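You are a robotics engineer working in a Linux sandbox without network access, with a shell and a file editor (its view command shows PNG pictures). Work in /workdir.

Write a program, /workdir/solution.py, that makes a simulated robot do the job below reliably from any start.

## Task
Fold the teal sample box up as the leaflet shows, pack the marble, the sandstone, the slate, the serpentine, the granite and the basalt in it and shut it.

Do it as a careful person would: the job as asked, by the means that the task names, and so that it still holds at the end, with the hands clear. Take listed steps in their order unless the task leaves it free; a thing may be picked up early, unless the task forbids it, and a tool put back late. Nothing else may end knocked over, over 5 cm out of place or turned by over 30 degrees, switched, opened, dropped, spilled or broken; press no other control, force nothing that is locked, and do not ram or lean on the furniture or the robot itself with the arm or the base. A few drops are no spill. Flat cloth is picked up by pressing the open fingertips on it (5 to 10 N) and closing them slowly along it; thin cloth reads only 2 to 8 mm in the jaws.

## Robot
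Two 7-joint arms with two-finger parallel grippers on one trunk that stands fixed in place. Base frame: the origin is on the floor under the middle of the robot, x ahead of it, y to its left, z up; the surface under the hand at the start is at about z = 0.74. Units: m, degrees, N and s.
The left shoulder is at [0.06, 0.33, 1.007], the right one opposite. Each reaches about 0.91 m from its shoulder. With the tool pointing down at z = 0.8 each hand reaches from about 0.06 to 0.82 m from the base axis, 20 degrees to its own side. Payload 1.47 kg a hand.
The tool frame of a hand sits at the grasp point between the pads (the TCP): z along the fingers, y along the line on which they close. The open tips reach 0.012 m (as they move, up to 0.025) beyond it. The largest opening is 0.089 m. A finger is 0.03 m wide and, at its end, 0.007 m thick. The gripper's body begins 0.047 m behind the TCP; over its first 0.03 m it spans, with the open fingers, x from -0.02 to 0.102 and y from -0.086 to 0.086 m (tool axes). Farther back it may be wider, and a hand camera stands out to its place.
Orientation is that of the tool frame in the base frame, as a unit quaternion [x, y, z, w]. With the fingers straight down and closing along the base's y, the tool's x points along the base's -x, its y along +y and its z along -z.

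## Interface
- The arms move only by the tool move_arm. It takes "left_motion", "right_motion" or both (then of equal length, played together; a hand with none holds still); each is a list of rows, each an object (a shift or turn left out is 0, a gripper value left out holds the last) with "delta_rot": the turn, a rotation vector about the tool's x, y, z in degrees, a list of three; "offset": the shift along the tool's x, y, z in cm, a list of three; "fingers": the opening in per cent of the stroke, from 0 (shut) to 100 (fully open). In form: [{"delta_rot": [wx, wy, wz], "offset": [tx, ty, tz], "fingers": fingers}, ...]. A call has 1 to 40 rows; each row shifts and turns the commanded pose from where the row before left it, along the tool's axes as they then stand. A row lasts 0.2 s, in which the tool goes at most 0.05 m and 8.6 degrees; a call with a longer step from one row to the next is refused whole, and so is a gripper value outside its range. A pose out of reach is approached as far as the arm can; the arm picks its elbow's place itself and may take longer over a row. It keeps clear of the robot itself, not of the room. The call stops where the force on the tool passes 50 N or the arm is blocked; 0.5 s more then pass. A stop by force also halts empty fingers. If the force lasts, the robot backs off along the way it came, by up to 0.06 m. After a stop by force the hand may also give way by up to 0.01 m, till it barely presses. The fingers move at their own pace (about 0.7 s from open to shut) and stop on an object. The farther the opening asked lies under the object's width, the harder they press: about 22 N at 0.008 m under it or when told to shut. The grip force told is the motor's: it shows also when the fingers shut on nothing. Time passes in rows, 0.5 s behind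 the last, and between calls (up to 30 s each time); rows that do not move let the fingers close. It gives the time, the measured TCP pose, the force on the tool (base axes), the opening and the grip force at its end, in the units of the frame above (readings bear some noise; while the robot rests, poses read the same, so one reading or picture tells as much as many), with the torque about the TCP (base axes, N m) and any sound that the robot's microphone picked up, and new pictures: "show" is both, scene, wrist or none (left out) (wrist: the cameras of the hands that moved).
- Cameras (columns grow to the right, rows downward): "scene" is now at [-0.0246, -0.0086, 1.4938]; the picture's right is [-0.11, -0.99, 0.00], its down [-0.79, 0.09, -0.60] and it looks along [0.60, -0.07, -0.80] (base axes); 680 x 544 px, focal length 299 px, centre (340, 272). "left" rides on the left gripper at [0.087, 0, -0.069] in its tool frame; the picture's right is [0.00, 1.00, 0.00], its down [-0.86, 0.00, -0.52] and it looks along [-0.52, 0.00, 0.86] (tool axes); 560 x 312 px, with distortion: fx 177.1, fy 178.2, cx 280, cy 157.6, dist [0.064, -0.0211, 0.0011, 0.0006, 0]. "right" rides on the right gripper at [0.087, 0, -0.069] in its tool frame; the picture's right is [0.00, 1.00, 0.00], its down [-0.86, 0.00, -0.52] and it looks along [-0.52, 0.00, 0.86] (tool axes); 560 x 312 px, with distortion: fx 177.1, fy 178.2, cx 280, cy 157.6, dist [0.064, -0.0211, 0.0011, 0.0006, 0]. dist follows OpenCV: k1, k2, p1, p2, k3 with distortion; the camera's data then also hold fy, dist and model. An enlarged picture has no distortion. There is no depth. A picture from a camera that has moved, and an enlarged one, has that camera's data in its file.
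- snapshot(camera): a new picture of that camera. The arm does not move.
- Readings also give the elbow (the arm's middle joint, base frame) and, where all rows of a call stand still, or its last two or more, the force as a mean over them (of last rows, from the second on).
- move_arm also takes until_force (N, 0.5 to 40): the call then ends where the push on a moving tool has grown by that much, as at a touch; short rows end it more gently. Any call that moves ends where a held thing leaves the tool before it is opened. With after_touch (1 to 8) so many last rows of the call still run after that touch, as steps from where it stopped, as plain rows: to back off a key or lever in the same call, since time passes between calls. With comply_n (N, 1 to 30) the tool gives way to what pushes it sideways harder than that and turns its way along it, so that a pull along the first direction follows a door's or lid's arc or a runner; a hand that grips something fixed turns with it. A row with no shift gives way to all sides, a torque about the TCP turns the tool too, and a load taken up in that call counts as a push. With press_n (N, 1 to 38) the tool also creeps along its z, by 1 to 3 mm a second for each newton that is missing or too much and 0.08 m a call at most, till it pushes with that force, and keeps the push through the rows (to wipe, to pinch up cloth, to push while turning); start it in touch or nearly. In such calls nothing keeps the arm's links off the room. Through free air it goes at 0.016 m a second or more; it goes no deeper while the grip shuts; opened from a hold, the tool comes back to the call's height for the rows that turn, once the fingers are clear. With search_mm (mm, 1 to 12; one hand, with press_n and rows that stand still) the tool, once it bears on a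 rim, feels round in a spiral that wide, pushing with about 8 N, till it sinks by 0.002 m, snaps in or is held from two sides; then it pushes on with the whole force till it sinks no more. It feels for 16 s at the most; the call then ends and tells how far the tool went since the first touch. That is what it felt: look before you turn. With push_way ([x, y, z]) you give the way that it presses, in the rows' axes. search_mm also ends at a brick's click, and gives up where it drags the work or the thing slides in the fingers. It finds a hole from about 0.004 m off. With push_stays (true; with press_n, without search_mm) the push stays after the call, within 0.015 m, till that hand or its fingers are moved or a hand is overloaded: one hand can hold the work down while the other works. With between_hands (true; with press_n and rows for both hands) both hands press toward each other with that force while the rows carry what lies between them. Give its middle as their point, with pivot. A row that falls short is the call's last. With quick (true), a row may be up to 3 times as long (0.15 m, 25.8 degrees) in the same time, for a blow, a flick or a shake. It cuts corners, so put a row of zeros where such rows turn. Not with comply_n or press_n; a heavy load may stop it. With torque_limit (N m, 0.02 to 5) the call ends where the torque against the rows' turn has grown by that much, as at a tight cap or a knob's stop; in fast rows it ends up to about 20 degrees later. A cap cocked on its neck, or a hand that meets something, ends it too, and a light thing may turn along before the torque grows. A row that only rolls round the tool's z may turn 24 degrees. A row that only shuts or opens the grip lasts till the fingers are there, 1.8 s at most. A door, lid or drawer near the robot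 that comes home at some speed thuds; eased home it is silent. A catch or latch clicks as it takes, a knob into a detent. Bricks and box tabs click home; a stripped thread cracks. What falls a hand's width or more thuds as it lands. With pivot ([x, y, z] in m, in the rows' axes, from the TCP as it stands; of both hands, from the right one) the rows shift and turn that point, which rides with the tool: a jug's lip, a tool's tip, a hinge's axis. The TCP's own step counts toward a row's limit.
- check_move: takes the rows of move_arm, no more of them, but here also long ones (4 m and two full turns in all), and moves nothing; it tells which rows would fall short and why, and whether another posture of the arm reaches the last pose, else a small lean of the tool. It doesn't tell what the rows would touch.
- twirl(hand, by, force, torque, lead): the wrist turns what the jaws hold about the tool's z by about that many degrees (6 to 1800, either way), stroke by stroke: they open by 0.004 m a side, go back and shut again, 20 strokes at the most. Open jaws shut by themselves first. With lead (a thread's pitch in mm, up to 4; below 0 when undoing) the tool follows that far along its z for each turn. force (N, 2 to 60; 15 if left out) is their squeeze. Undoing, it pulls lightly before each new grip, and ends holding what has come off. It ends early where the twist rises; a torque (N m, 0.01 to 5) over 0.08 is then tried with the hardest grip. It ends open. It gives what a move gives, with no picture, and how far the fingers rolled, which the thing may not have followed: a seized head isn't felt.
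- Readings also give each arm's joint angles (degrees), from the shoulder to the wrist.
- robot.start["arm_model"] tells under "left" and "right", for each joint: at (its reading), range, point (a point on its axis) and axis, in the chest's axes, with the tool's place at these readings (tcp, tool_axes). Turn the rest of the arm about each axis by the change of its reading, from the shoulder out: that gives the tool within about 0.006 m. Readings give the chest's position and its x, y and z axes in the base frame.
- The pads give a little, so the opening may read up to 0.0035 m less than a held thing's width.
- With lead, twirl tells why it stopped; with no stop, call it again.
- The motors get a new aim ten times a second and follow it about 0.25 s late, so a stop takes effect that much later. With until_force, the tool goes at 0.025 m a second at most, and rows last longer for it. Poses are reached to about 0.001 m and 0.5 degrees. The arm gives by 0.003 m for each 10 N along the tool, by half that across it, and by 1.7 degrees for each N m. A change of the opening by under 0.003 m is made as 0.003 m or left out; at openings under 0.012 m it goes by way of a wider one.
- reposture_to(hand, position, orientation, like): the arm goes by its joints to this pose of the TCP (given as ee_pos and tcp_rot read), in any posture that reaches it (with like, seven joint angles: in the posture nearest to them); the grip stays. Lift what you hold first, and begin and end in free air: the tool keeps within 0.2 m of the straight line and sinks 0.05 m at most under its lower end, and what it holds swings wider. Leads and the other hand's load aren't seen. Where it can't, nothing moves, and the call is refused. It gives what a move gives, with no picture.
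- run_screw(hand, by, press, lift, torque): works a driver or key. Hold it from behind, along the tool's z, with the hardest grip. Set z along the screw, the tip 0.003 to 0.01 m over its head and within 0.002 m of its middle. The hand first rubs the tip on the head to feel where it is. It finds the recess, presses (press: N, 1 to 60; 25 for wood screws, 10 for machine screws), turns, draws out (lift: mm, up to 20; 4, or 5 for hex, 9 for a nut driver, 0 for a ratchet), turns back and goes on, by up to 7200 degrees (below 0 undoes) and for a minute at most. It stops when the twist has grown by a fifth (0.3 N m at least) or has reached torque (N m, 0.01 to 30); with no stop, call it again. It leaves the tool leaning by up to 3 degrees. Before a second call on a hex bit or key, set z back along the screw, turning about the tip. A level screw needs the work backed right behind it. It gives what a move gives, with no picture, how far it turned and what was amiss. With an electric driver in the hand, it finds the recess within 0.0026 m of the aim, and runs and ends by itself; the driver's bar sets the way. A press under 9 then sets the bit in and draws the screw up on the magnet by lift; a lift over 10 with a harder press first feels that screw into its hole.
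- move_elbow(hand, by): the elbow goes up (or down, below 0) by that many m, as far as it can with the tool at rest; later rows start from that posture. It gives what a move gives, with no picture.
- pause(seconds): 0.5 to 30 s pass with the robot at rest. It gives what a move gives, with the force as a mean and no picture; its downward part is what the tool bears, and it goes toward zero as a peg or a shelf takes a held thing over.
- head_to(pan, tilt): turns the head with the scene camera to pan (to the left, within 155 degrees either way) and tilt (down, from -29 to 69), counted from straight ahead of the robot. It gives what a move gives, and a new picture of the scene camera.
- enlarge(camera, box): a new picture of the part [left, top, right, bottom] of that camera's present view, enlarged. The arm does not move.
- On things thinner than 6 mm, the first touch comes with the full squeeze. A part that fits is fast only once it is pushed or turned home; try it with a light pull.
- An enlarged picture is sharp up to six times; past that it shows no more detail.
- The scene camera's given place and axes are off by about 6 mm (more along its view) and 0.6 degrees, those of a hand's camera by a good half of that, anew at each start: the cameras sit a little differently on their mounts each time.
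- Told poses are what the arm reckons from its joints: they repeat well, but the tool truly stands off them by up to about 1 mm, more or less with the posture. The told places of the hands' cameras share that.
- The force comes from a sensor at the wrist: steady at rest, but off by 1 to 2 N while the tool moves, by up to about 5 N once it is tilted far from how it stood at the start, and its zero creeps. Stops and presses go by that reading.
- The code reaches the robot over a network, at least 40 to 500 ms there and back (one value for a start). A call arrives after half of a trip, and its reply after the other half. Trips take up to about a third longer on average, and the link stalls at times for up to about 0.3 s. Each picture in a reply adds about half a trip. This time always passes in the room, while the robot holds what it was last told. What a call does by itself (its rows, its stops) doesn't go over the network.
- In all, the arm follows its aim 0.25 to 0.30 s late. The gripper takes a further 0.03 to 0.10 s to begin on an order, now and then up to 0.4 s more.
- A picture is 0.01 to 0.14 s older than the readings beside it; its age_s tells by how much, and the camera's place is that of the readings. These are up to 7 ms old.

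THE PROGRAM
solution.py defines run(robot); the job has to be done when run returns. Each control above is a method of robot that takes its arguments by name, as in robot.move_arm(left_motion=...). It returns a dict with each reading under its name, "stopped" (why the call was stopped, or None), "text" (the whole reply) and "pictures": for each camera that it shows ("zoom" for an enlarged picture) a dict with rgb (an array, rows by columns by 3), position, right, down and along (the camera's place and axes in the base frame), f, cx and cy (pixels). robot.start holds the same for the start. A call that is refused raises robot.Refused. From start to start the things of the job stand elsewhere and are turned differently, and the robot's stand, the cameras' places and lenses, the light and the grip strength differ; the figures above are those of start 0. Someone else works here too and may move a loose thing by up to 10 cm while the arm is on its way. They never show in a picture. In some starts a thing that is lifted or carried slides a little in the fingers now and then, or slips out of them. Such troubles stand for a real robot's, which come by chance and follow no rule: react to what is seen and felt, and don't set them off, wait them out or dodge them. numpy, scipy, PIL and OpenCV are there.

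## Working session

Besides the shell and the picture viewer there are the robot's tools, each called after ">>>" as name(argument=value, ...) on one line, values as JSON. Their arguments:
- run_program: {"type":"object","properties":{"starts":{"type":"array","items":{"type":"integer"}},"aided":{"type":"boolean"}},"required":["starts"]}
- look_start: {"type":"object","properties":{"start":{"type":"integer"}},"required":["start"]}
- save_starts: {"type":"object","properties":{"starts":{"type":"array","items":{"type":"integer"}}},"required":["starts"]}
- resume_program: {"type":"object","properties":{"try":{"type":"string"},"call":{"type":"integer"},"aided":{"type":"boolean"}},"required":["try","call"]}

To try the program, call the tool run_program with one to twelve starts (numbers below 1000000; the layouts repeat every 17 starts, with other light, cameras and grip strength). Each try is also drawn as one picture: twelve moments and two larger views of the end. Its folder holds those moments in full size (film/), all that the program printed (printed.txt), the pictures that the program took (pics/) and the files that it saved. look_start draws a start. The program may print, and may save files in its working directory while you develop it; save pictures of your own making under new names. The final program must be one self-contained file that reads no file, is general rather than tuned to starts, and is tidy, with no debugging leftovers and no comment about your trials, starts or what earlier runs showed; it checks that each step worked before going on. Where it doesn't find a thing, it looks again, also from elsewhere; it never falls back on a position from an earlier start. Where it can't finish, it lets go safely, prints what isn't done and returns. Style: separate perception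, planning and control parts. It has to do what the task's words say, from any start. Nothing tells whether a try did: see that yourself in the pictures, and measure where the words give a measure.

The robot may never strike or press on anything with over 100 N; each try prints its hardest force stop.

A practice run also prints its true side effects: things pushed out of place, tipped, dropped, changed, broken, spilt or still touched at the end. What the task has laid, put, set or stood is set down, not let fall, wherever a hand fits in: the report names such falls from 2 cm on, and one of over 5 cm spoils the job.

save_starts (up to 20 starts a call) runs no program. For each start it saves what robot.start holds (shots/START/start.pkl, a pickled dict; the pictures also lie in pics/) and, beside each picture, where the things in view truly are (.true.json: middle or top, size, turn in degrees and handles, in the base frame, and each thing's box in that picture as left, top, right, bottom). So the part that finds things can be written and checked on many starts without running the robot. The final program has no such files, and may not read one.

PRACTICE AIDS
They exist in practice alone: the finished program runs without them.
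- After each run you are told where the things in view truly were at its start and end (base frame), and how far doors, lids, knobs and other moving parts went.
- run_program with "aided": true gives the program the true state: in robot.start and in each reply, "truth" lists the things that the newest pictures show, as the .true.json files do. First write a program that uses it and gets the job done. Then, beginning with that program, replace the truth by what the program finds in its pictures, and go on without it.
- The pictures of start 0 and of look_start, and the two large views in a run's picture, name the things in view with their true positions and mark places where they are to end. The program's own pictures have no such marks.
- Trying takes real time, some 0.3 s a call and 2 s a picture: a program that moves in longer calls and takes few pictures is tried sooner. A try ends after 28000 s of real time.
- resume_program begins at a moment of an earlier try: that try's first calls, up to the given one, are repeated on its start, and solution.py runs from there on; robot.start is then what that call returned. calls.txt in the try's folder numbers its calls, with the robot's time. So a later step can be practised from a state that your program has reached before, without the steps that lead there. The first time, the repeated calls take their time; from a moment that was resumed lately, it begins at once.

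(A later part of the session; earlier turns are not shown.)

>>> run_program(starts=[0], aided=true)

```text
start 0: the program ran to its end; ended at 14 s after 10 calls; force stops 0; side effects: none; picture: runs/002_start0/film.png
truly, at the start (base frame, m): teal sample box middle [0.529, -0.088, 0.741], turned -84.0 degrees; marble middle [0.521, 0.16, 0.75], turned -40.0 degrees; teal sample box inside top [0.531, -0.088, 0.743], turned -84.0 degrees; sandstone middle [0.584, -0.371, 0.75], turned -15.0 degrees; slate middle [0.697, -0.277, 0.75], turned 101.0 degrees; serpentine middle [0.545, 0.295, 0.75], turned 49.0 degrees; granite middle [0.441, 0.14, 0.75], turned 69.0 degrees; basalt middle [0.435, -0.288, 0.75], turned -105.0 degrees; teal sample box left front ear middle [0.422, 0.038, 0.741], turned to -0.0 degrees (shut 90.0, open 0.0); teal sample box left side middle [0.514, 0.048, 0.741], turned to 0.0 degrees (shut 90.0, open 0.0); teal sample box right side middle [0.545, -0.224, 0.741], turned to 0.0 degrees (shut 90.0, open 0.0); teal sample box right back ear middle [0.636, -0.214, 0.741], turned to 0.0 degrees (shut 90.0, open 0.0); teal sample box right front ear middle [0.453, -0.234, 0.741], turned to -0.0 degrees (shut 90.0, open 0.0); teal sample box left back ear middle [0.605, 0.059, 0.741], turned to 0.0 degrees (shut 90.0, open 0.0); teal sample box front wall middle [0.438, -0.098, 0.741], turned to -0.0 degrees (shut 90.0, open 0.0); teal sample box wall top middle [0.409, -0.102, 0.741], turned to -0.0 degrees (shut 90.0, open 0.0)
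truly, at the end (base frame, m): teal sample box middle [0.529, -0.088, 0.741], turned -84.0 degrees; marble middle [0.521, 0.16, 0.75], turned -40.0 degrees; teal sample box inside top [0.531, -0.088, 0.743], turned -84.0 degrees; sandstone middle [0.584, -0.371, 0.75], turned -15.0 degrees; slate middle [0.697, -0.277, 0.75], turned 101.0 degrees; serpentine middle [0.545, 0.295, 0.75], turned 49.0 degrees; granite middle [0.441, 0.14, 0.75], turned 69.0 degrees; basalt middle [0.435, -0.288, 0.75], turned -105.0 degrees
truly, parts that move: teal sample box left front ear turns from 90 (shut) to 0 (open) degrees: -0 at the start, -0 to -0 on the way, -0 at the end; teal sample box left side turns from 90 (shut) to 0 (open) degrees: 0 at the start, 0 to 0 on the way, 0 at the end; teal sample box right side turns from 90 (shut) to 0 (open) degrees: 0 at the start, 0 to 0 on the way, 0 at the end; teal sample box right back ear turns from 90 (shut) to 0 (open) degrees: 0 at the start, 0 to 0 on the way, 0 at the end; teal sample box right front ear turns from 90 (shut) to 0 (open) degrees: -0 at the start, -0 to -0 on the way, -0 at the end; teal sample box left back ear turns from 90 (shut) to 0 (open) degrees: 0 at the start, 0 to 0 on the way, 0 at the end; teal sample box front wall turns from 90 (shut) to 0 (open) degrees: -0 at the start, -0 to -0 on the way, -0 at the end; teal sample box wall top turns from 90 (shut) to 0 (open) degrees: -0 at the start, -0 to -0 on the way, -0 at the end
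t: 3.9
left_ee_pos: [0.2996, 0.5997, 1.0501]
left_tcp_rot: [0.0, 1.0, 0.001, -0.001]
left_contact_force: [-0.2, 0.2, 0.0]
left_ft_torque: [-0.02, -0.02, 0.01]
left_finger_gap: 0.0888
left_gripper_force: 0.1
left_joint angles: [51.4, -73.6, -50.6, 119.8, -53.7, 112.9, -175.3]
left_elbow: [-0.0781, 0.5682, 1.1222]
right_ee_pos: [0.5551, -0.2926, 1.002]
right_tcp_rot: [0.0, 1.0, 0.0, 0.001]
right_contact_force: [0.2, -0.1, -0.1]
right_ft_torque: [0.02, 0.02, 0.0]
right_finger_gap: 0.0888
right_gripper_force: 0.0
right_joint angles: [-70.5, 25.9, 87.6, 105.4, -26.9, 75.0, -155.8]
right_elbow: [0.153, -0.435, 1.2701]
left joints allow a turn about the tool's z of: [20.0, -360.0]
chest position: [-0.0001, 0.0001, 1.0072]
chest axes: [[1.0, 0.0, 0.0], [0.0, 1.0, 0.0], [0.0, 0.0, 1.0]]
head pan, tilt: [-6.4, 52.8]
t: 7.4
left_ee_pos: [0.2995, 0.5998, 1.0501]
left_tcp_rot: [0.0, 1.0, 0.001, -0.001]
left_contact_force: [-0.3, 0.1, -0.2]
left_ft_torque: [-0.02, -0.04, 0.01]
left_finger_gap: 0.0888
left_gripper_force: 0.1
left_joint angles: [51.4, -73.6, -50.6, 119.8, -53.7, 112.9, -175.3]
left_elbow: [-0.0781, 0.5682, 1.1222]
right_ee_pos: [0.3009, -0.5997, 1.0499]
right_tcp_rot: [0.0, 1.0, 0.0, 0.001]
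right_contact_force: [0.1, -0.2, 0.1]
right_ft_torque: [0.03, 0.02, 0.0]
right_finger_gap: 0.0888
right_gripper_force: 0.0
right_joint angles: [-127.4, 74.8, 129.6, 119.6, -54.4, 113.9, -174.5]
right_elbow: [-0.074, -0.5719, 1.1159]
right joints allow a turn about the tool's z of: [360.0, -20.0]
chest position: [-0.0001, 0.0001, 1.0072]
chest axes: [[1.0, 0.0, 0.0], [0.0, 1.0, 0.0], [0.0, 0.0, 1.0]]
head pan, tilt: [-6.4, 52.8]
359.9688323094987 259.7944978428255
4.00 times; it has an f, cx and cy of its own {'position': array([-0.0148,  0.0319,  1.5205]), 'right': array([ 0.3432, -0.9392,  0.    ]), 'down': array([-0.539, -0.197, -0.819]), 'along': array([ 0.7692,  0.2811, -0.5739]), 'f': 1195.0, 'cx': 264.0, 'cy': 324.0, 'age_s': 0.047, 'rgb': (544, 680, 3)}
```

```bash
cd /workdir; ls -R runs; cat runs/002_start0/calls.txt
```

```text
runs:
002_start0

runs/002_start0:
calls.txt
film
film.png
pics
printed.txt
solution.py
zoom.pkl

runs/002_start0/film:
00_0s.png
01_0s.png
02_7s.png
03_7s.png
04_7s.png
05_9s.png
06_9s.png
07_13s.png
08_13s.png
09_13s.png
10_14s.png
11_14s.png

runs/002_start0/pics:
000_left.json
000_left.png
000_right.json
000_right.png
000_scene.json
000_scene.png
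004_scene.json
004_scene.png
005_zoom.json
005_zoom.png
006_zoom.json
006_zoom.png
007_zoom.json
007_zoom.png
008_zoom.json
008_zoom.png
009_zoom.json
009_zoom.png
010_scene.json
010_scene.png
011_zoom.json
011_zoom.png
1 3.9 s move_arm
2 7.4 s move_arm
3 9.0 s head_to
4 9.6 s enlarge
5 10.1 s enlarge
6 10.6 s enlarge
7 11.1 s enlarge
8 11.6 s enlarge
9 13.4 s head_to
10 14.0 s enlarge
```

View /workdir/runs/002_start0/pics/005_zoom.png

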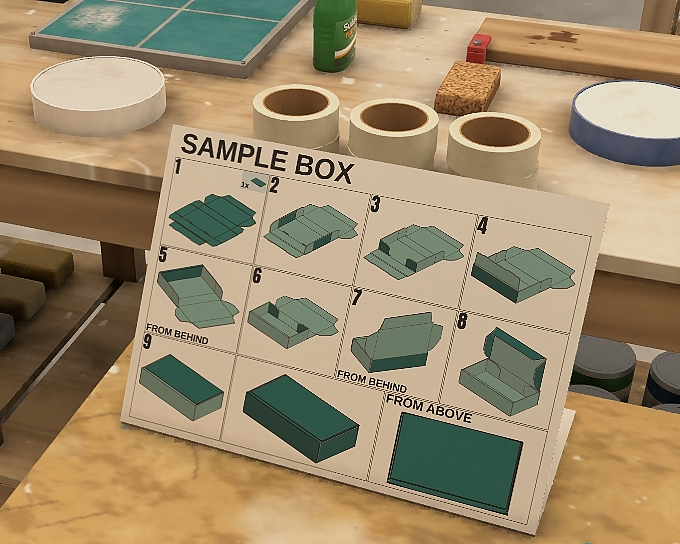

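View /workdir/runs/002_start0/pics/011_zoom.png

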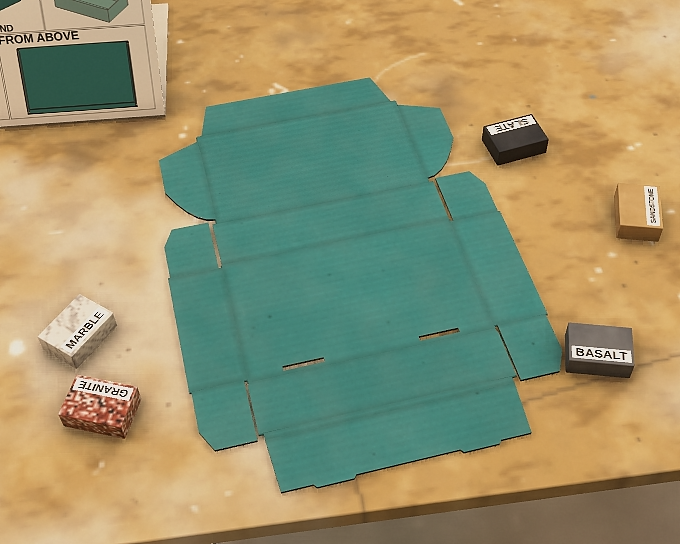

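View /workdir/runs/002_start0/film.png

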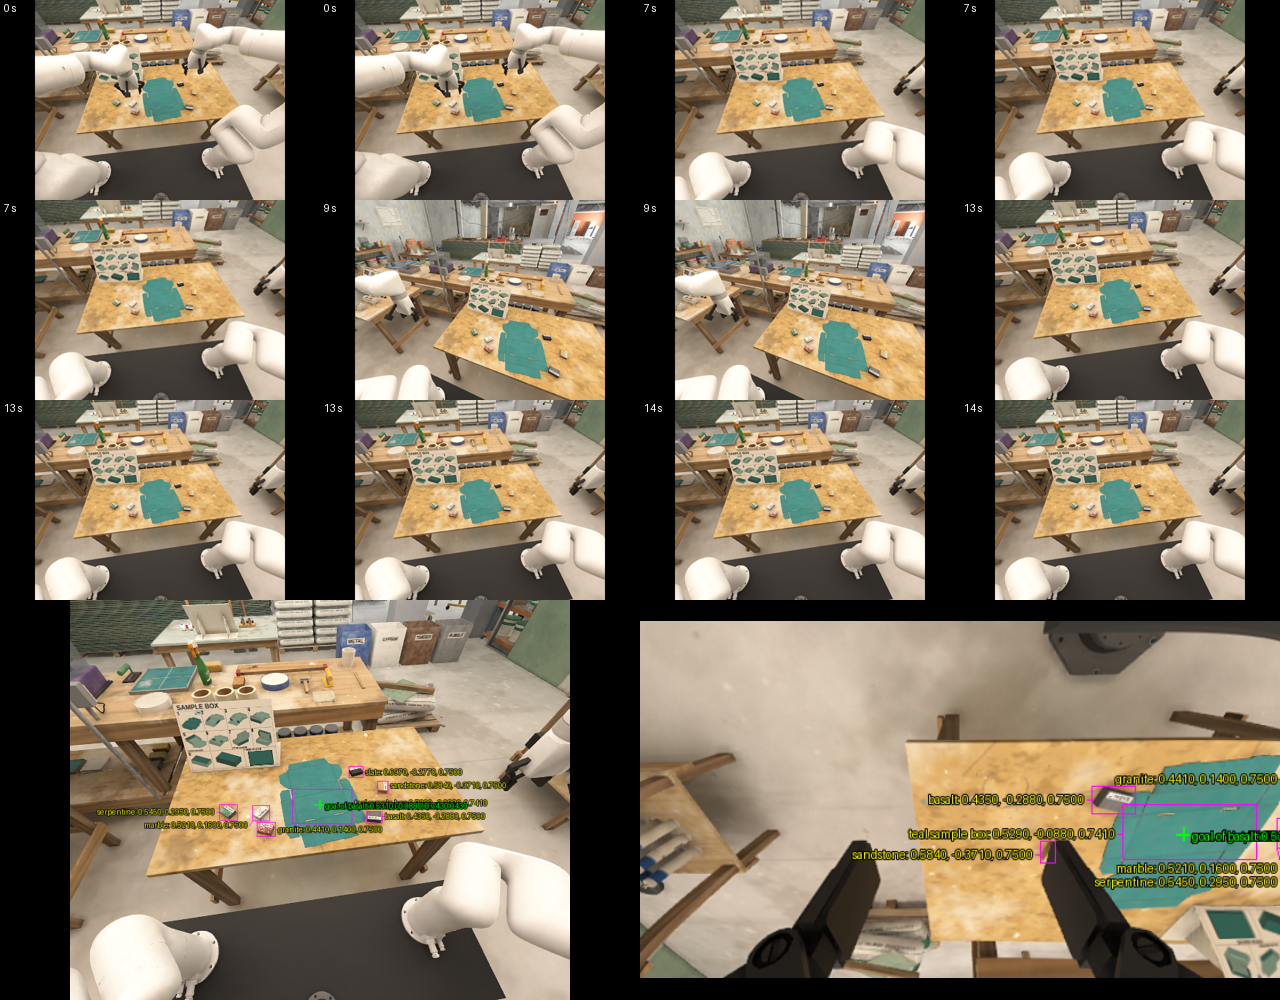

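```bash
cd /workdir; python3 -c "
from PIL import Image
W=Image.new('RGB',(1360,1088))
for k,(x,y) in zip((6,7,8,9),((0,0),(0,1),(1,0),(1,1))):
    W.paste(Image.open(f'runs/002_start0/pics/00{k}_zoom.png').resize((680,544)),(x*680,y*544))
W.resize((1900,1520),Image.LANCZOS).save('v/leaf.png')
"
```

```text
(no output)
```

View /workdir/v/leaf.png

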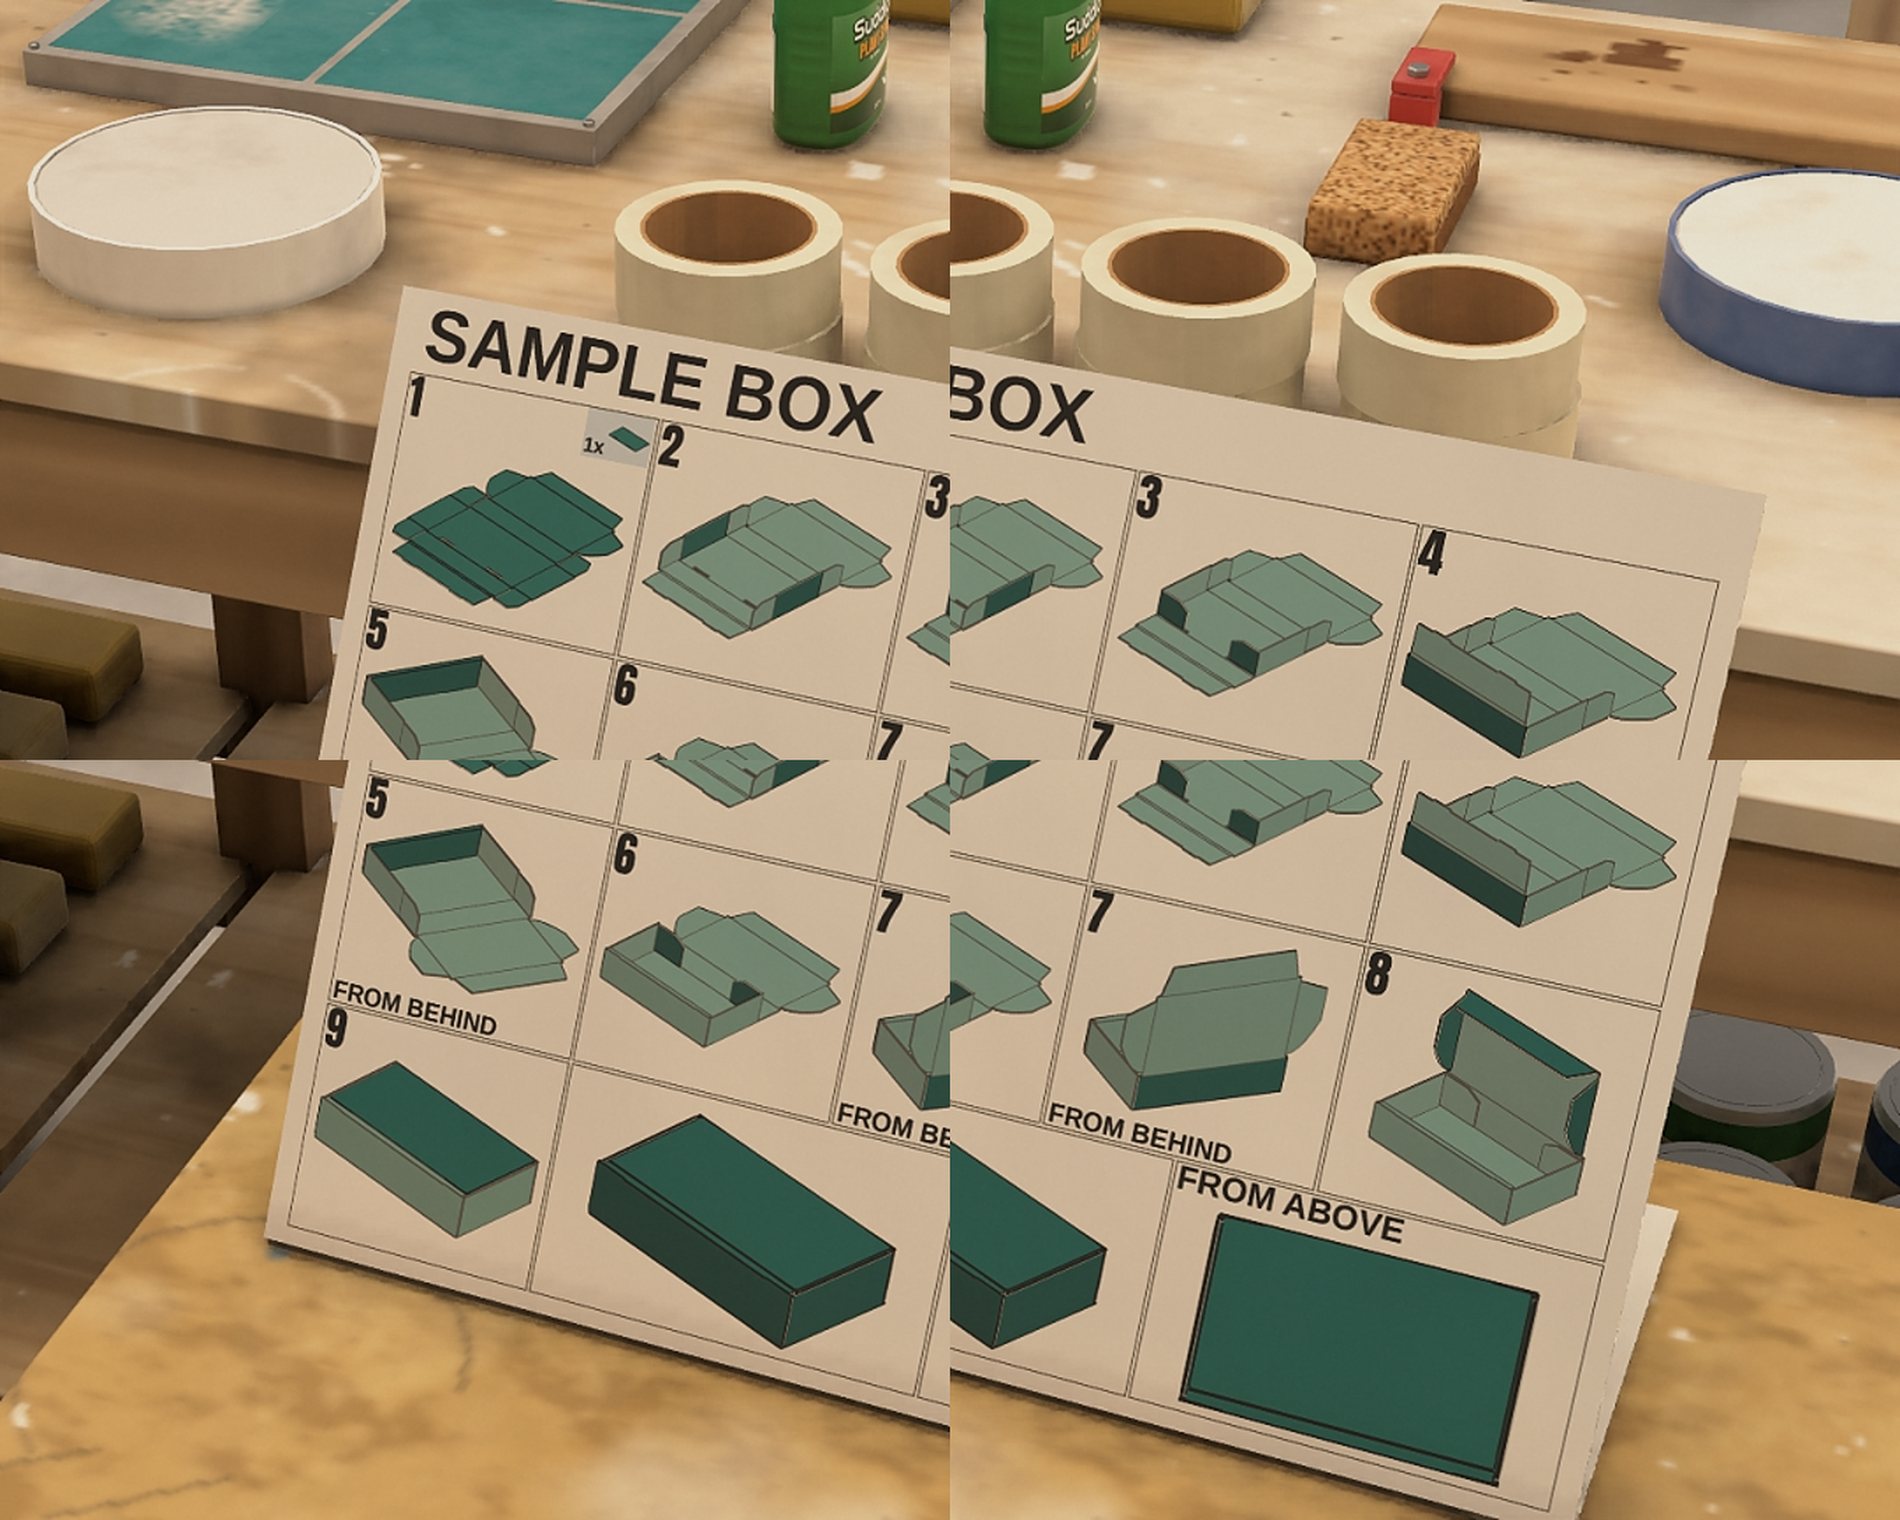

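```bash
cd /workdir; mkdir -p dev; cat > dev/explib.py <<'EOF'
import numpy as np, pickle, cv2, time
from scipy.spatial.transform import Rotation as Rot
from PIL import Image
np.set_printoptions(precision=4,suppress=True,linewidth=200)
HANDS=("left","right")
def unit(v):
    v=np.asarray(v,float); return v/np.linalg.norm(v)
def tool(z,x):
    z=unit(z); x=np.asarray(x,float); x=unit(x-(x@z)*z)
    return Rot.from_matrix(np.column_stack([x,np.cross(z,x),z]))
def proj(P,X):
    d=np.asarray(X,float)-P["position"]
    x=d@P["right"]/(d@P["along"]); y=d@P["down"]/(d@P["along"])
    if "dist" in P:
        k1,k2,p1,p2,k3=P["dist"]; r2=x*x+y*y; g=1+k1*r2+k2*r2*r2+k3*r2**3
        x,y=x*g+2*p1*x*y+p2*(r2+2*x*x), y*g+p1*(r2+2*y*y)+2*p2*x*y
    return np.stack([P["cx"]+P["f"]*x,P["cy"]+P.get("fy",P["f"])*y],-1)
class Rig:
    def __init__(s,robot):
        s.r=robot; s.last=robot.start; s.cmd={}; s.n=0
        for h in HANDS: s.sync(h)
        s.cam=robot.start.get("pictures",{}).get("scene")
    def pose(s,h): return np.array(s.last[h+"_ee_pos"]),Rot.from_quat(s.last[h+"_tcp_rot"])
    def sync(s,h): s.cmd[h]=s.pose(h)
    def force(s,h): return np.array(s.last[h+"_contact_force"])
    def go(s,left=None,right=None,step=0.045,ang=8,log=None,**kw):
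        """each: list of (p,R,fingers or None); lists of equal length"""
        plan={h:w for h,w in (("left",left),("right",right)) if w is not None}
        rows={h:[] for h in plan}; cur={h:s.cmd[h] for h in plan}
        for k in range(max(len(w) for w in plan.values())):
            n=1; tg={}
            for h,w in plan.items():
                p,R,f=w[min(k,len(w)-1)]
                p=cur[h][0] if p is None else np.asarray(p,float); R=cur[h][1] if R is None else R
                tg[h]=(p,R,f)
                n=max(n,int(np.ceil(max(np.linalg.norm(p-cur[h][0])/step,np.degrees((cur[h][1].inv()*R).magnitude())/ang)-1e-6)))
            for h,(p,R,f) in tg.items():
                p0,Rc=cur[h]; rv=(Rc.inv()*R).as_rotvec()/n
                for i in range(n):
                    row={"offset":(Rc.inv().apply((p-p0)/n)*100).tolist(),"delta_rot":np.degrees(rv).tolist()}
                    if f is not None: row["fingers"]=float(f)
                    rows[h].append(row); Rc=Rc*Rot.from_rotvec(rv)
                cur[h]=(p,R)
        N=len(next(iter(rows.values())))
        for i in range(0,N,40):
            s.last=s.r.move_arm(**{h+"_motion":rows[h][i:i+40] for h in rows},**kw); s.n+=1
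            if s.last["stopped"]: break
        if s.last["stopped"]:
            for h in plan: s.sync(h)
        else: s.cmd.update(cur)
        if log is not None: s.log(log,plan)
        return s.last
    def log(s,tag,hands=HANDS):
        t=f"[{s.n}] {tag} t={s.last['t']}"
        for h in hands:
            p,R=s.pose(h)
            t+=f" | {h[0]} err={np.round((p-s.cmd[h][0])*1000,1)} a={np.degrees((R.inv()*s.cmd[h][1]).magnitude()):.1f} F={s.force(h)} gap={s.last[h+'_finger_gap']}"
        if s.last["stopped"]: t+=" STOP "+str(s.last["stopped"])[:150]
        for k in s.last:
            if "sound" in k or "heard" in k: t+=f" {k}={s.last[k]}"
        print(t)
    def head(s,pan,tilt):
        s.last=s.r.head_to(pan=pan,tilt=tilt); s.cam=s.last["pictures"]["scene"]; s.n+=1
    def zoom(s,X,half,name=None):
        if s.cam is None: s.cam=s.r.snapshot(camera="scene")["pictures"]["scene"]; s.n+=1
        u,v=proj(s.cam,X)
        r=s.r.enlarge(camera="scene",box=[int(u-half),int(v-half*.8),int(u+half),int(v+half*.8)]); s.n+=1
        if name: Image.fromarray(r["pictures"]["zoom"]["rgb"]).save(name+".png")
        return r
def things(r):
    t=r.get("truth",[])
    if isinstance(t,dict): t=t.get("things",t)
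    return {x["name"]:x for x in t}
def angles(r):
    T=things(r); o=[]
    for k,x in T.items():
        if "now" in x: o.append(f"{k.replace('teal sample box ','')}={x['now']}")
    b=T.get("teal sample box")
    if b: o.append(f"box={b['centre']} {b['yaw']} tilt {b['tilt']}")
    return "; ".join(o)
EOF
cat > dev/e1.py <<'EOF'
def run(robot):
    g=Rig(robot)
    print(type(robot.start["truth"]), str(robot.start["truth"])[:300])
    D=tool([0,0,-1],[-1,0,0])
    # right hand: picture of the blank from above
    g.go(left=[([0.40,0.40,1.05],D,None)],log="left away")
    c=np.array([0.529,-0.088,0.74]); u=np.array([np.cos(np.radians(6)),np.sin(np.radians(6)),0]); v=np.array([-u[1],u[0],0]); z=np.array([0,0,1.])
    t=np.radians(31.2)
    R=tool(-z*np.cos(t)-u*np.sin(t),-u)
    out=[]
    for a,b in ((-0.08,0),(0.06,0),(0.2,0)):
        cam=c+a*u+b*v+0.2*z
        r=g.go(right=[(cam-R.apply([0.087,0,-0.069]),R,100)],log="look")
        r=robot.enlarge(camera="right",box=[110,40,450,230]); out.append(r)
    pickle.dump(out,open("top.pkl","wb"))
    # gripper shape, seen from the other hand's camera
    g.go(right=[([0.5,-0.25,1.05],D,None)],log="up")
    RL=tool([0,-np.cos(t),-np.sin(t)],[0,0,-1]) 
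    out=[]
    g.head(0,40)
    for f in (100,50,0):
        for nm,R in (("face",tool([0.64,0,0.77],[0.77,0,-0.64])),):
            pass
    a=g.cam["along"]; dn=g.cam["down"]; rt=g.cam["right"]
    p=g.cam["position"]+0.62*a
    g.go(right=[(p,tool(-rt,a),None)],log="show")
    print(g.last["text"])
    for f in (100,50,0):
        g.go(right=[(None,None,f)],log="f")
        r=g.zoom(p+0.06*rt,70); out.append((g.last,r))
    g.go(right=[(p,tool(-rt,-dn),None)],log="show2")
    r=g.zoom(p+0.06*rt,90); out.append((g.last,r))
    pickle.dump(out,open("grip.pkl","wb"))
EOF
cat dev/explib.py dev/e1.py > solution.py
```

```text
(no output)
```

>>> run_program(starts=[0], aided=true)

```text
start 0: the program ran to its end; ended at 26 s after 18 calls; force stops 0; side effects: none; picture: runs/003_start0/film.png
truly, at the start (base frame, m): teal sample box middle [0.529, -0.088, 0.741], turned -84.0 degrees; marble middle [0.521, 0.16, 0.75], turned -40.0 degrees; teal sample box inside top [0.531, -0.088, 0.743], turned -84.0 degrees; sandstone middle [0.584, -0.371, 0.75], turned -15.0 degrees; slate middle [0.697, -0.277, 0.75], turned 101.0 degrees; serpentine middle [0.545, 0.295, 0.75], turned 49.0 degrees; granite middle [0.441, 0.14, 0.75], turned 69.0 degrees; basalt middle [0.435, -0.288, 0.75], turned -105.0 degrees; teal sample box left front ear middle [0.422, 0.038, 0.741], turned to -0.0 degrees (shut 90.0, open 0.0); teal sample box left side middle [0.514, 0.048, 0.741], turned to 0.0 degrees (shut 90.0, open 0.0); teal sample box right side middle [0.545, -0.224, 0.741], turned to 0.0 degrees (shut 90.0, open 0.0); teal sample box right back ear middle [0.636, -0.214, 0.741], turned to 0.0 degrees (shut 90.0, open 0.0); teal sample box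 right front ear middle [0.453, -0.234, 0.741], turned to -0.0 degrees (shut 90.0, open 0.0); teal sample box left back ear middle [0.605, 0.059, 0.741], turned to 0.0 degrees (shut 90.0, open 0.0); teal sample box front wall middle [0.438, -0.098, 0.741], turned to -0.0 degrees (shut 90.0, open 0.0); teal sample box wall top middle [0.409, -0.102, 0.741], turned to -0.0 degrees (shut 90.0, open 0.0)
truly, at the end (base frame, m): teal sample box middle [0.529, -0.088, 0.741], turned -84.0 degrees; marble middle [0.521, 0.16, 0.75], turned -40.0 degrees; teal sample box inside top [0.531, -0.088, 0.743], turned -84.0 degrees; sandstone middle [0.584, -0.371, 0.75], turned -15.0 degrees; slate middle [0.697, -0.277, 0.75], turned 101.0 degrees; serpentine middle [0.545, 0.295, 0.75], turned 49.0 degrees; granite middle [0.441, 0.14, 0.75], turned 69.0 degrees; basalt middle [0.435, -0.288, 0.75], turned -105.0 degrees; teal sample box inner wall middle [0.381, -0.105, 0.741], turned to -0.0 degrees (shut 90.0, open 0.0); teal sample box wall top middle [0.409, -0.102, 0.741], turned to -0.0 degrees (shut 90.0, open 0.0); teal sample box front wall middle [0.438, -0.098, 0.741], turned to -0.0 degrees (shut 90.0, open 0.0); teal sample box left front ear middle [0.422, 0.038, 0.741], turned to -0.0 degrees (shut 90.0, open 0.0); teal sample box right front ear middle [0.453, -0.234, 0.741], turned to -0.0 degrees (shut 90.0, open 0.0); teal sample box left side middle [0.514, 0.048, 0.741], turned to 0.0 degrees (shut 90.0, open 0.0); teal sample box right side middle [0.545, -0.224, 0.741], turned to 0.0 degrees (shut 90.0, open 0.0)
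truly, parts that move: teal sample box left front ear turns from 90 (shut) to 0 (open) degrees: -0 at the start, -0 to -0 on the way, -0 at the end; teal sample box left side turns from 90 (shut) to 0 (open) degrees: 0 at the start, 0 to 0 on the way, 0 at the end; teal sample box right side turns from 90 (shut) to 0 (open) degrees: 0 at the start, 0 to 0 on the way, 0 at the end; teal sample box right back ear turns from 90 (shut) to 0 (open) degrees: 0 at the start, 0 to 0 on the way, 0 at the end; teal sample box right front ear turns from 90 (shut) to 0 (open) degrees: -0 at the start, -0 to -0 on the way, -0 at the end; teal sample box left back ear turns from 90 (shut) to 0 (open) degrees: 0 at the start, 0 to 0 on the way, 0 at the end; teal sample box front wall turns from 90 (shut) to 0 (open) degrees: -0 at the start, -0 to -0 on the way, -0 at the end; teal sample box wall top turns from 90 (shut) to 0 (open) degrees: -0 at the start, -0 to -0 on the way, -0 at the end
<class 'list'> [{'name': 'teal sample box', 'centre': [0.529, -0.088, 0.741], 'size': [0.223, 0.133, 0.003], 'yaw': -84.0, 'tilt': 0, 'foot_top_z': [0.74, 0.743]}, {'name': 'marble', 'centre': [0.521, 0.16, 0.75], 'size': [0.055, 0.04, 0.02], 'yaw': -40.0, 'tilt': 0, 'foot_top_z': [0.74, 0.76]}, {'name': 'teal sam
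[1] left away t=2.1 | l err=[-0.4  0.  -0.8] a=0.1 F=[ 0.  -0.3 -0.1] gap=0.0888
[2] look t=4.2 | r err=[ 0.4  0.4 -0.4] a=0.2 F=[-0.5  1.4  0.4] gap=0.0888
[3] look t=6.7 | r err=[-34.5  -4.   -0. ] a=0.3 F=[-0.4  0.6  0.2] gap=0.0888
[4] look t=8.4 | r err=[-173.9  -18.5   -0.5] a=0.3 F=[-0.1  0.8  0. ] gap=0.0888
[5] up t=12.8 | r err=[-173.1  -18.    -0.2] a=0.3 F=[ 0.2 -0.2 -0.1] gap=0.0888
[7] show t=18.7 | r err=[-160.1 -112.5  -24.7] a=56.5 F=[-0.3 -1.2  0. ] gap=0.0888
t: 18.7
left_ee_pos: [0.3998, 0.4003, 1.049]
left_tcp_rot: [0.0, 1.0, 0.001, -0.001]
left_contact_force: [-0.2, 0.1, 0.0]
left_ft_torque: [-0.03, -0.04, 0.0]
left_finger_gap: 0.0888
left_gripper_force: 0.0
left_joint angles: [29.9, -31.7, -32.2, 127.6, -16.5, 80.5, -175.4]
left_elbow: [-0.027, 0.412, 1.2799]
right_ee_pos: [0.3029, -0.1118, 1.0901]
right_tcp_rot: [-0.509, 0.672, 0.183, 0.506]
right_contact_force: [-0.3, -1.2, 0.0]
right_ft_torque: [0.08, -0.06, 0.14]
right_finger_gap: 0.0888
right_gripper_force: 0.1
right_joint angles: [-99.2, 101.6, 132.4, 172.0, -72.0, 45.3, -173.1]
right_elbow: [0.0509, -0.6268, 0.9829]
right hand out of reach, approached as far as the arm can: row 13 (row 13: the arm would meet the robot's body; short by 0.006 m and 3.0 degrees)
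right joints allow a turn about the tool's z of: [50.0, 0.0]
chest position: [-0.0001, 0.0001, 1.0072]
chest axes: [[1.0, 0.0, 0.0], [0.0, 1.0, 0.0], [0.0, 0.0, 1.0]]
head pan, tilt: [0.1, 39.9]
[8] f t=19.8 | r err=[-160.  -112.5  -24.7] a=56.5 F=[-0.2 -1.1  0.1] gap=0.0888
[10] f t=21.8 | r err=[-160.1 -112.5  -24.7] a=56.5 F=[-0.3 -1.2  0.1] gap=0.0439
[12] f t=23.7 | r err=[-160.1 -112.5  -24.7] a=56.5 F=[-0.3 -1.1 -0.1] gap=0.0
[14] show2 t=25.6 | r err=[-160.6 -111.2  -24.2] a=126.9 F=[-0.6 -1.2 -0.1] gap=0.0
```

```bash
cd /workdir; cat > dev/rect.py <<'EOF'
exec(open('/workdir/dev/explib.py').read())
def rectify(P,c,yaw,z,ur,vr,res):
    u=np.array([np.cos(yaw),np.sin(yaw),0]); v=np.array([-u[1],u[0],0])
    U,V=np.meshgrid(np.arange(ur[1],ur[0],-res),np.arange(vr[1],vr[0],-res),indexing='ij')
    X=np.array([c[0],c[1],z])+U[...,None]*u+V[...,None]*v
    px=proj(P,X).astype(np.float32)-0.5
    return cv2.remap(P['rgb'],px[...,0],px[...,1],cv2.INTER_CUBIC)
EOF
python3 -c "
exec(open('dev/rect.py').read())
r=pickle.load(open('runs/002_start0/zoom.pkl','rb'))
im=rectify(r['pictures']['zoom'],[0.529,-0.088],np.radians(6),0.743,(-0.2,0.32),(-0.2,0.2),0.0004).copy()
for k in range(-20,33,2):
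    y=int((0.32-k/100)/0.0004); cv2.line(im,(0,y),(15,y),(0,0,0),1); cv2.putText(im,str(k),(16,y+4),0,0.4,(0,0,0),1)
for k in range(-20,21,2):
    x=int((0.2-k/100)/0.0004); cv2.line(im,(x,0),(x,15),(0,0,0),1); cv2.putText(im,str(k),(x-8,28),0,0.4,(0,0,0),1)
Image.fromarray(im).save('v/rect.png')
G=pickle.load(open('runs/003_start0/grip.pkl','rb'))
W=Image.new('RGB',(1360,1088))
for i,(l,r) in enumerate(G): W.paste(Image.fromarray(r['pictures']['zoom']['rgb']).resize((680,544)),((i%2)*680,(i//2)*544))
W.save('v/grip.png')
T=pickle.load(open('runs/003_start0/top.pkl','rb'))
for r in T: print(r['text'][:200], {k:(x if k!='rgb' else x.shape) for k,x in r['pictures']['zoom'].items()}); 
for t in T[-1]['truth']: print(t)
"
```

```text
1.68 times; it has an f, cx and cy of its own {'position': array([ 0.4487, -0.0958,  0.9387]), 'right': array([-0.1065,  0.9943, -0.0025]), 'down': array([0.9943, 0.1065, 0.003 ]), 'along': array([ 0.0032, -0.0022, -1.    ]), 'f': 297.4, 'cx': 280.3, 'cy': 192.2, 'age_s': 0.042, 'rgb': (312, 560, 3)}
1.68 times; it has an f, cx and cy of its own {'position': array([ 0.5536, -0.0855,  0.9388]), 'right': array([-0.1008,  0.9949, -0.0009]), 'down': array([0.9949, 0.1008, 0.0001]), 'along': array([ 0.0002, -0.0008, -1.    ]), 'f': 297.4, 'cx': 280.3, 'cy': 192.2, 'age_s': 0.033, 'rgb': (312, 560, 3)}
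1.68 times; it has an f, cx and cy of its own {'position': array([ 0.5535, -0.0853,  0.9386]), 'right': array([-0.1012,  0.9949, -0.0012]), 'down': array([0.9949, 0.1012, 0.0001]), 'along': array([ 0.0002, -0.0011, -1.    ]), 'f': 297.4, 'cx': 280.3, 'cy': 192.2, 'age_s': 0.033, 'rgb': (312, 560, 3)}
{'name': 'teal sample box', 'centre': [0.529, -0.088, 0.741], 'size': [0.223, 0.133, 0.003], 'yaw': -84.0, 'tilt': 0, 'foot_top_z': [0.74, 0.743]}
{'name': 'marble', 'centre': [0.521, 0.16, 0.75], 'size': [0.055, 0.04, 0.02], 'yaw': -40.0, 'tilt': 0, 'foot_top_z': [0.74, 0.76]}
{'name': 'teal sample box inside', 'top': [0.531, -0.088, 0.743], 'size': [0.196, 0.096], 'yaw': -84.0}
{'name': 'sandstone', 'centre': [0.584, -0.371, 0.75], 'size': [0.055, 0.04, 0.02], 'yaw': -15.0, 'tilt': 0, 'foot_top_z': [0.74, 0.76]}
{'name': 'slate', 'centre': [0.697, -0.277, 0.75], 'size': [0.055, 0.04, 0.02], 'yaw': 101.0, 'tilt': 0, 'foot_top_z': [0.74, 0.76]}
{'name': 'serpentine', 'centre': [0.545, 0.295, 0.75], 'size': [0.055, 0.04, 0.02], 'yaw': 49.0, 'tilt': 0, 'foot_top_z': [0.74, 0.76]}
{'name': 'granite', 'centre': [0.441, 0.14, 0.75], 'size': [0.055, 0.04, 0.02], 'yaw': 69.0, 'tilt': 0, 'foot_top_z': [0.74, 0.76]}
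{'name': 'basalt', 'centre': [0.435, -0.288, 0.75], 'size': [0.055, 0.04, 0.02], 'yaw': -105.0, 'tilt': 0, 'foot_top_z': [0.74, 0.76]}
{'name': 'teal sample box back wall', 'centre': [0.621, -0.078, 0.741], 'moves': 'turns', 'axis': [0.11, -0.99, 0.0], 'pivot': [0.596, -0.08, 0.741], 'now': -0.0, 'shut_open': [90.0, 0.0]}
{'name': 'teal sample box lid', 'centre': [0.708, -0.068, 0.741], 'moves': 'turns', 'axis': [0.11, -0.99, 0.0], 'pivot': [0.646, -0.075, 0.741], 'now': -0.0, 'shut_open': [90.0, 0.0]}
{'name': 'teal sample box right back ear', 'centre': [0.636, -0.214, 0.741], 'handles': [[0.657, -0.207, 0.741]], 'moves': 'turns', 'axis': [0.11, -0.99, 0.0], 'pivot': [0.608, -0.218, 0.741], 'now': 0.0, 'shut_open': [90.0, 0.0]}
{'name': 'teal sample box left back ear', 'centre': [0.605, 0.059, 0.741], 'handles': [[0.628, 0.051, 0.741]], 'moves': 'turns', 'axis': [0.11, -0.99, 0.0], 'pivot': [0.577, 0.056, 0.741], 'now': 0.0, 'shut_open': [90.0, 0.0]}
{'name': 'teal sample box right side', 'centre': [0.545, -0.224, 0.741], 'moves': 'turns', 'axis': [-0.99, -0.11, 0.0], 'pivot': [0.542, -0.199, 0.741], 'now': 0.0, 'shut_open': [90.0, 0.0]}
{'name': 'teal sample box left side', 'centre': [0.514, 0.048, 0.741], 'moves': 'turns', 'axis': [0.99, 0.11, 0.0], 'pivot': [0.517, 0.023, 0.741], 'now': 0.0, 'shut_open': [90.0, 0.0]}
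{'name': 'teal sample box front wall', 'centre': [0.438, -0.098, 0.741], 'moves': 'turns', 'axis': [-0.11, 0.99, 0.0], 'pivot': [0.463, -0.095, 0.741], 'now': -0.0, 'shut_open': [90.0, 0.0]}
{'name': 'teal sample box right lid wing', 'centre': [0.725, -0.193, 0.741], 'handles': [[0.739, -0.207, 0.741]], 'moves': 'turns', 'axis': [-0.99, -0.11, 0.0], 'pivot': [0.72, -0.174, 0.741], 'now': 0.0, 'shut_open': [90.0, 0.0]}
```

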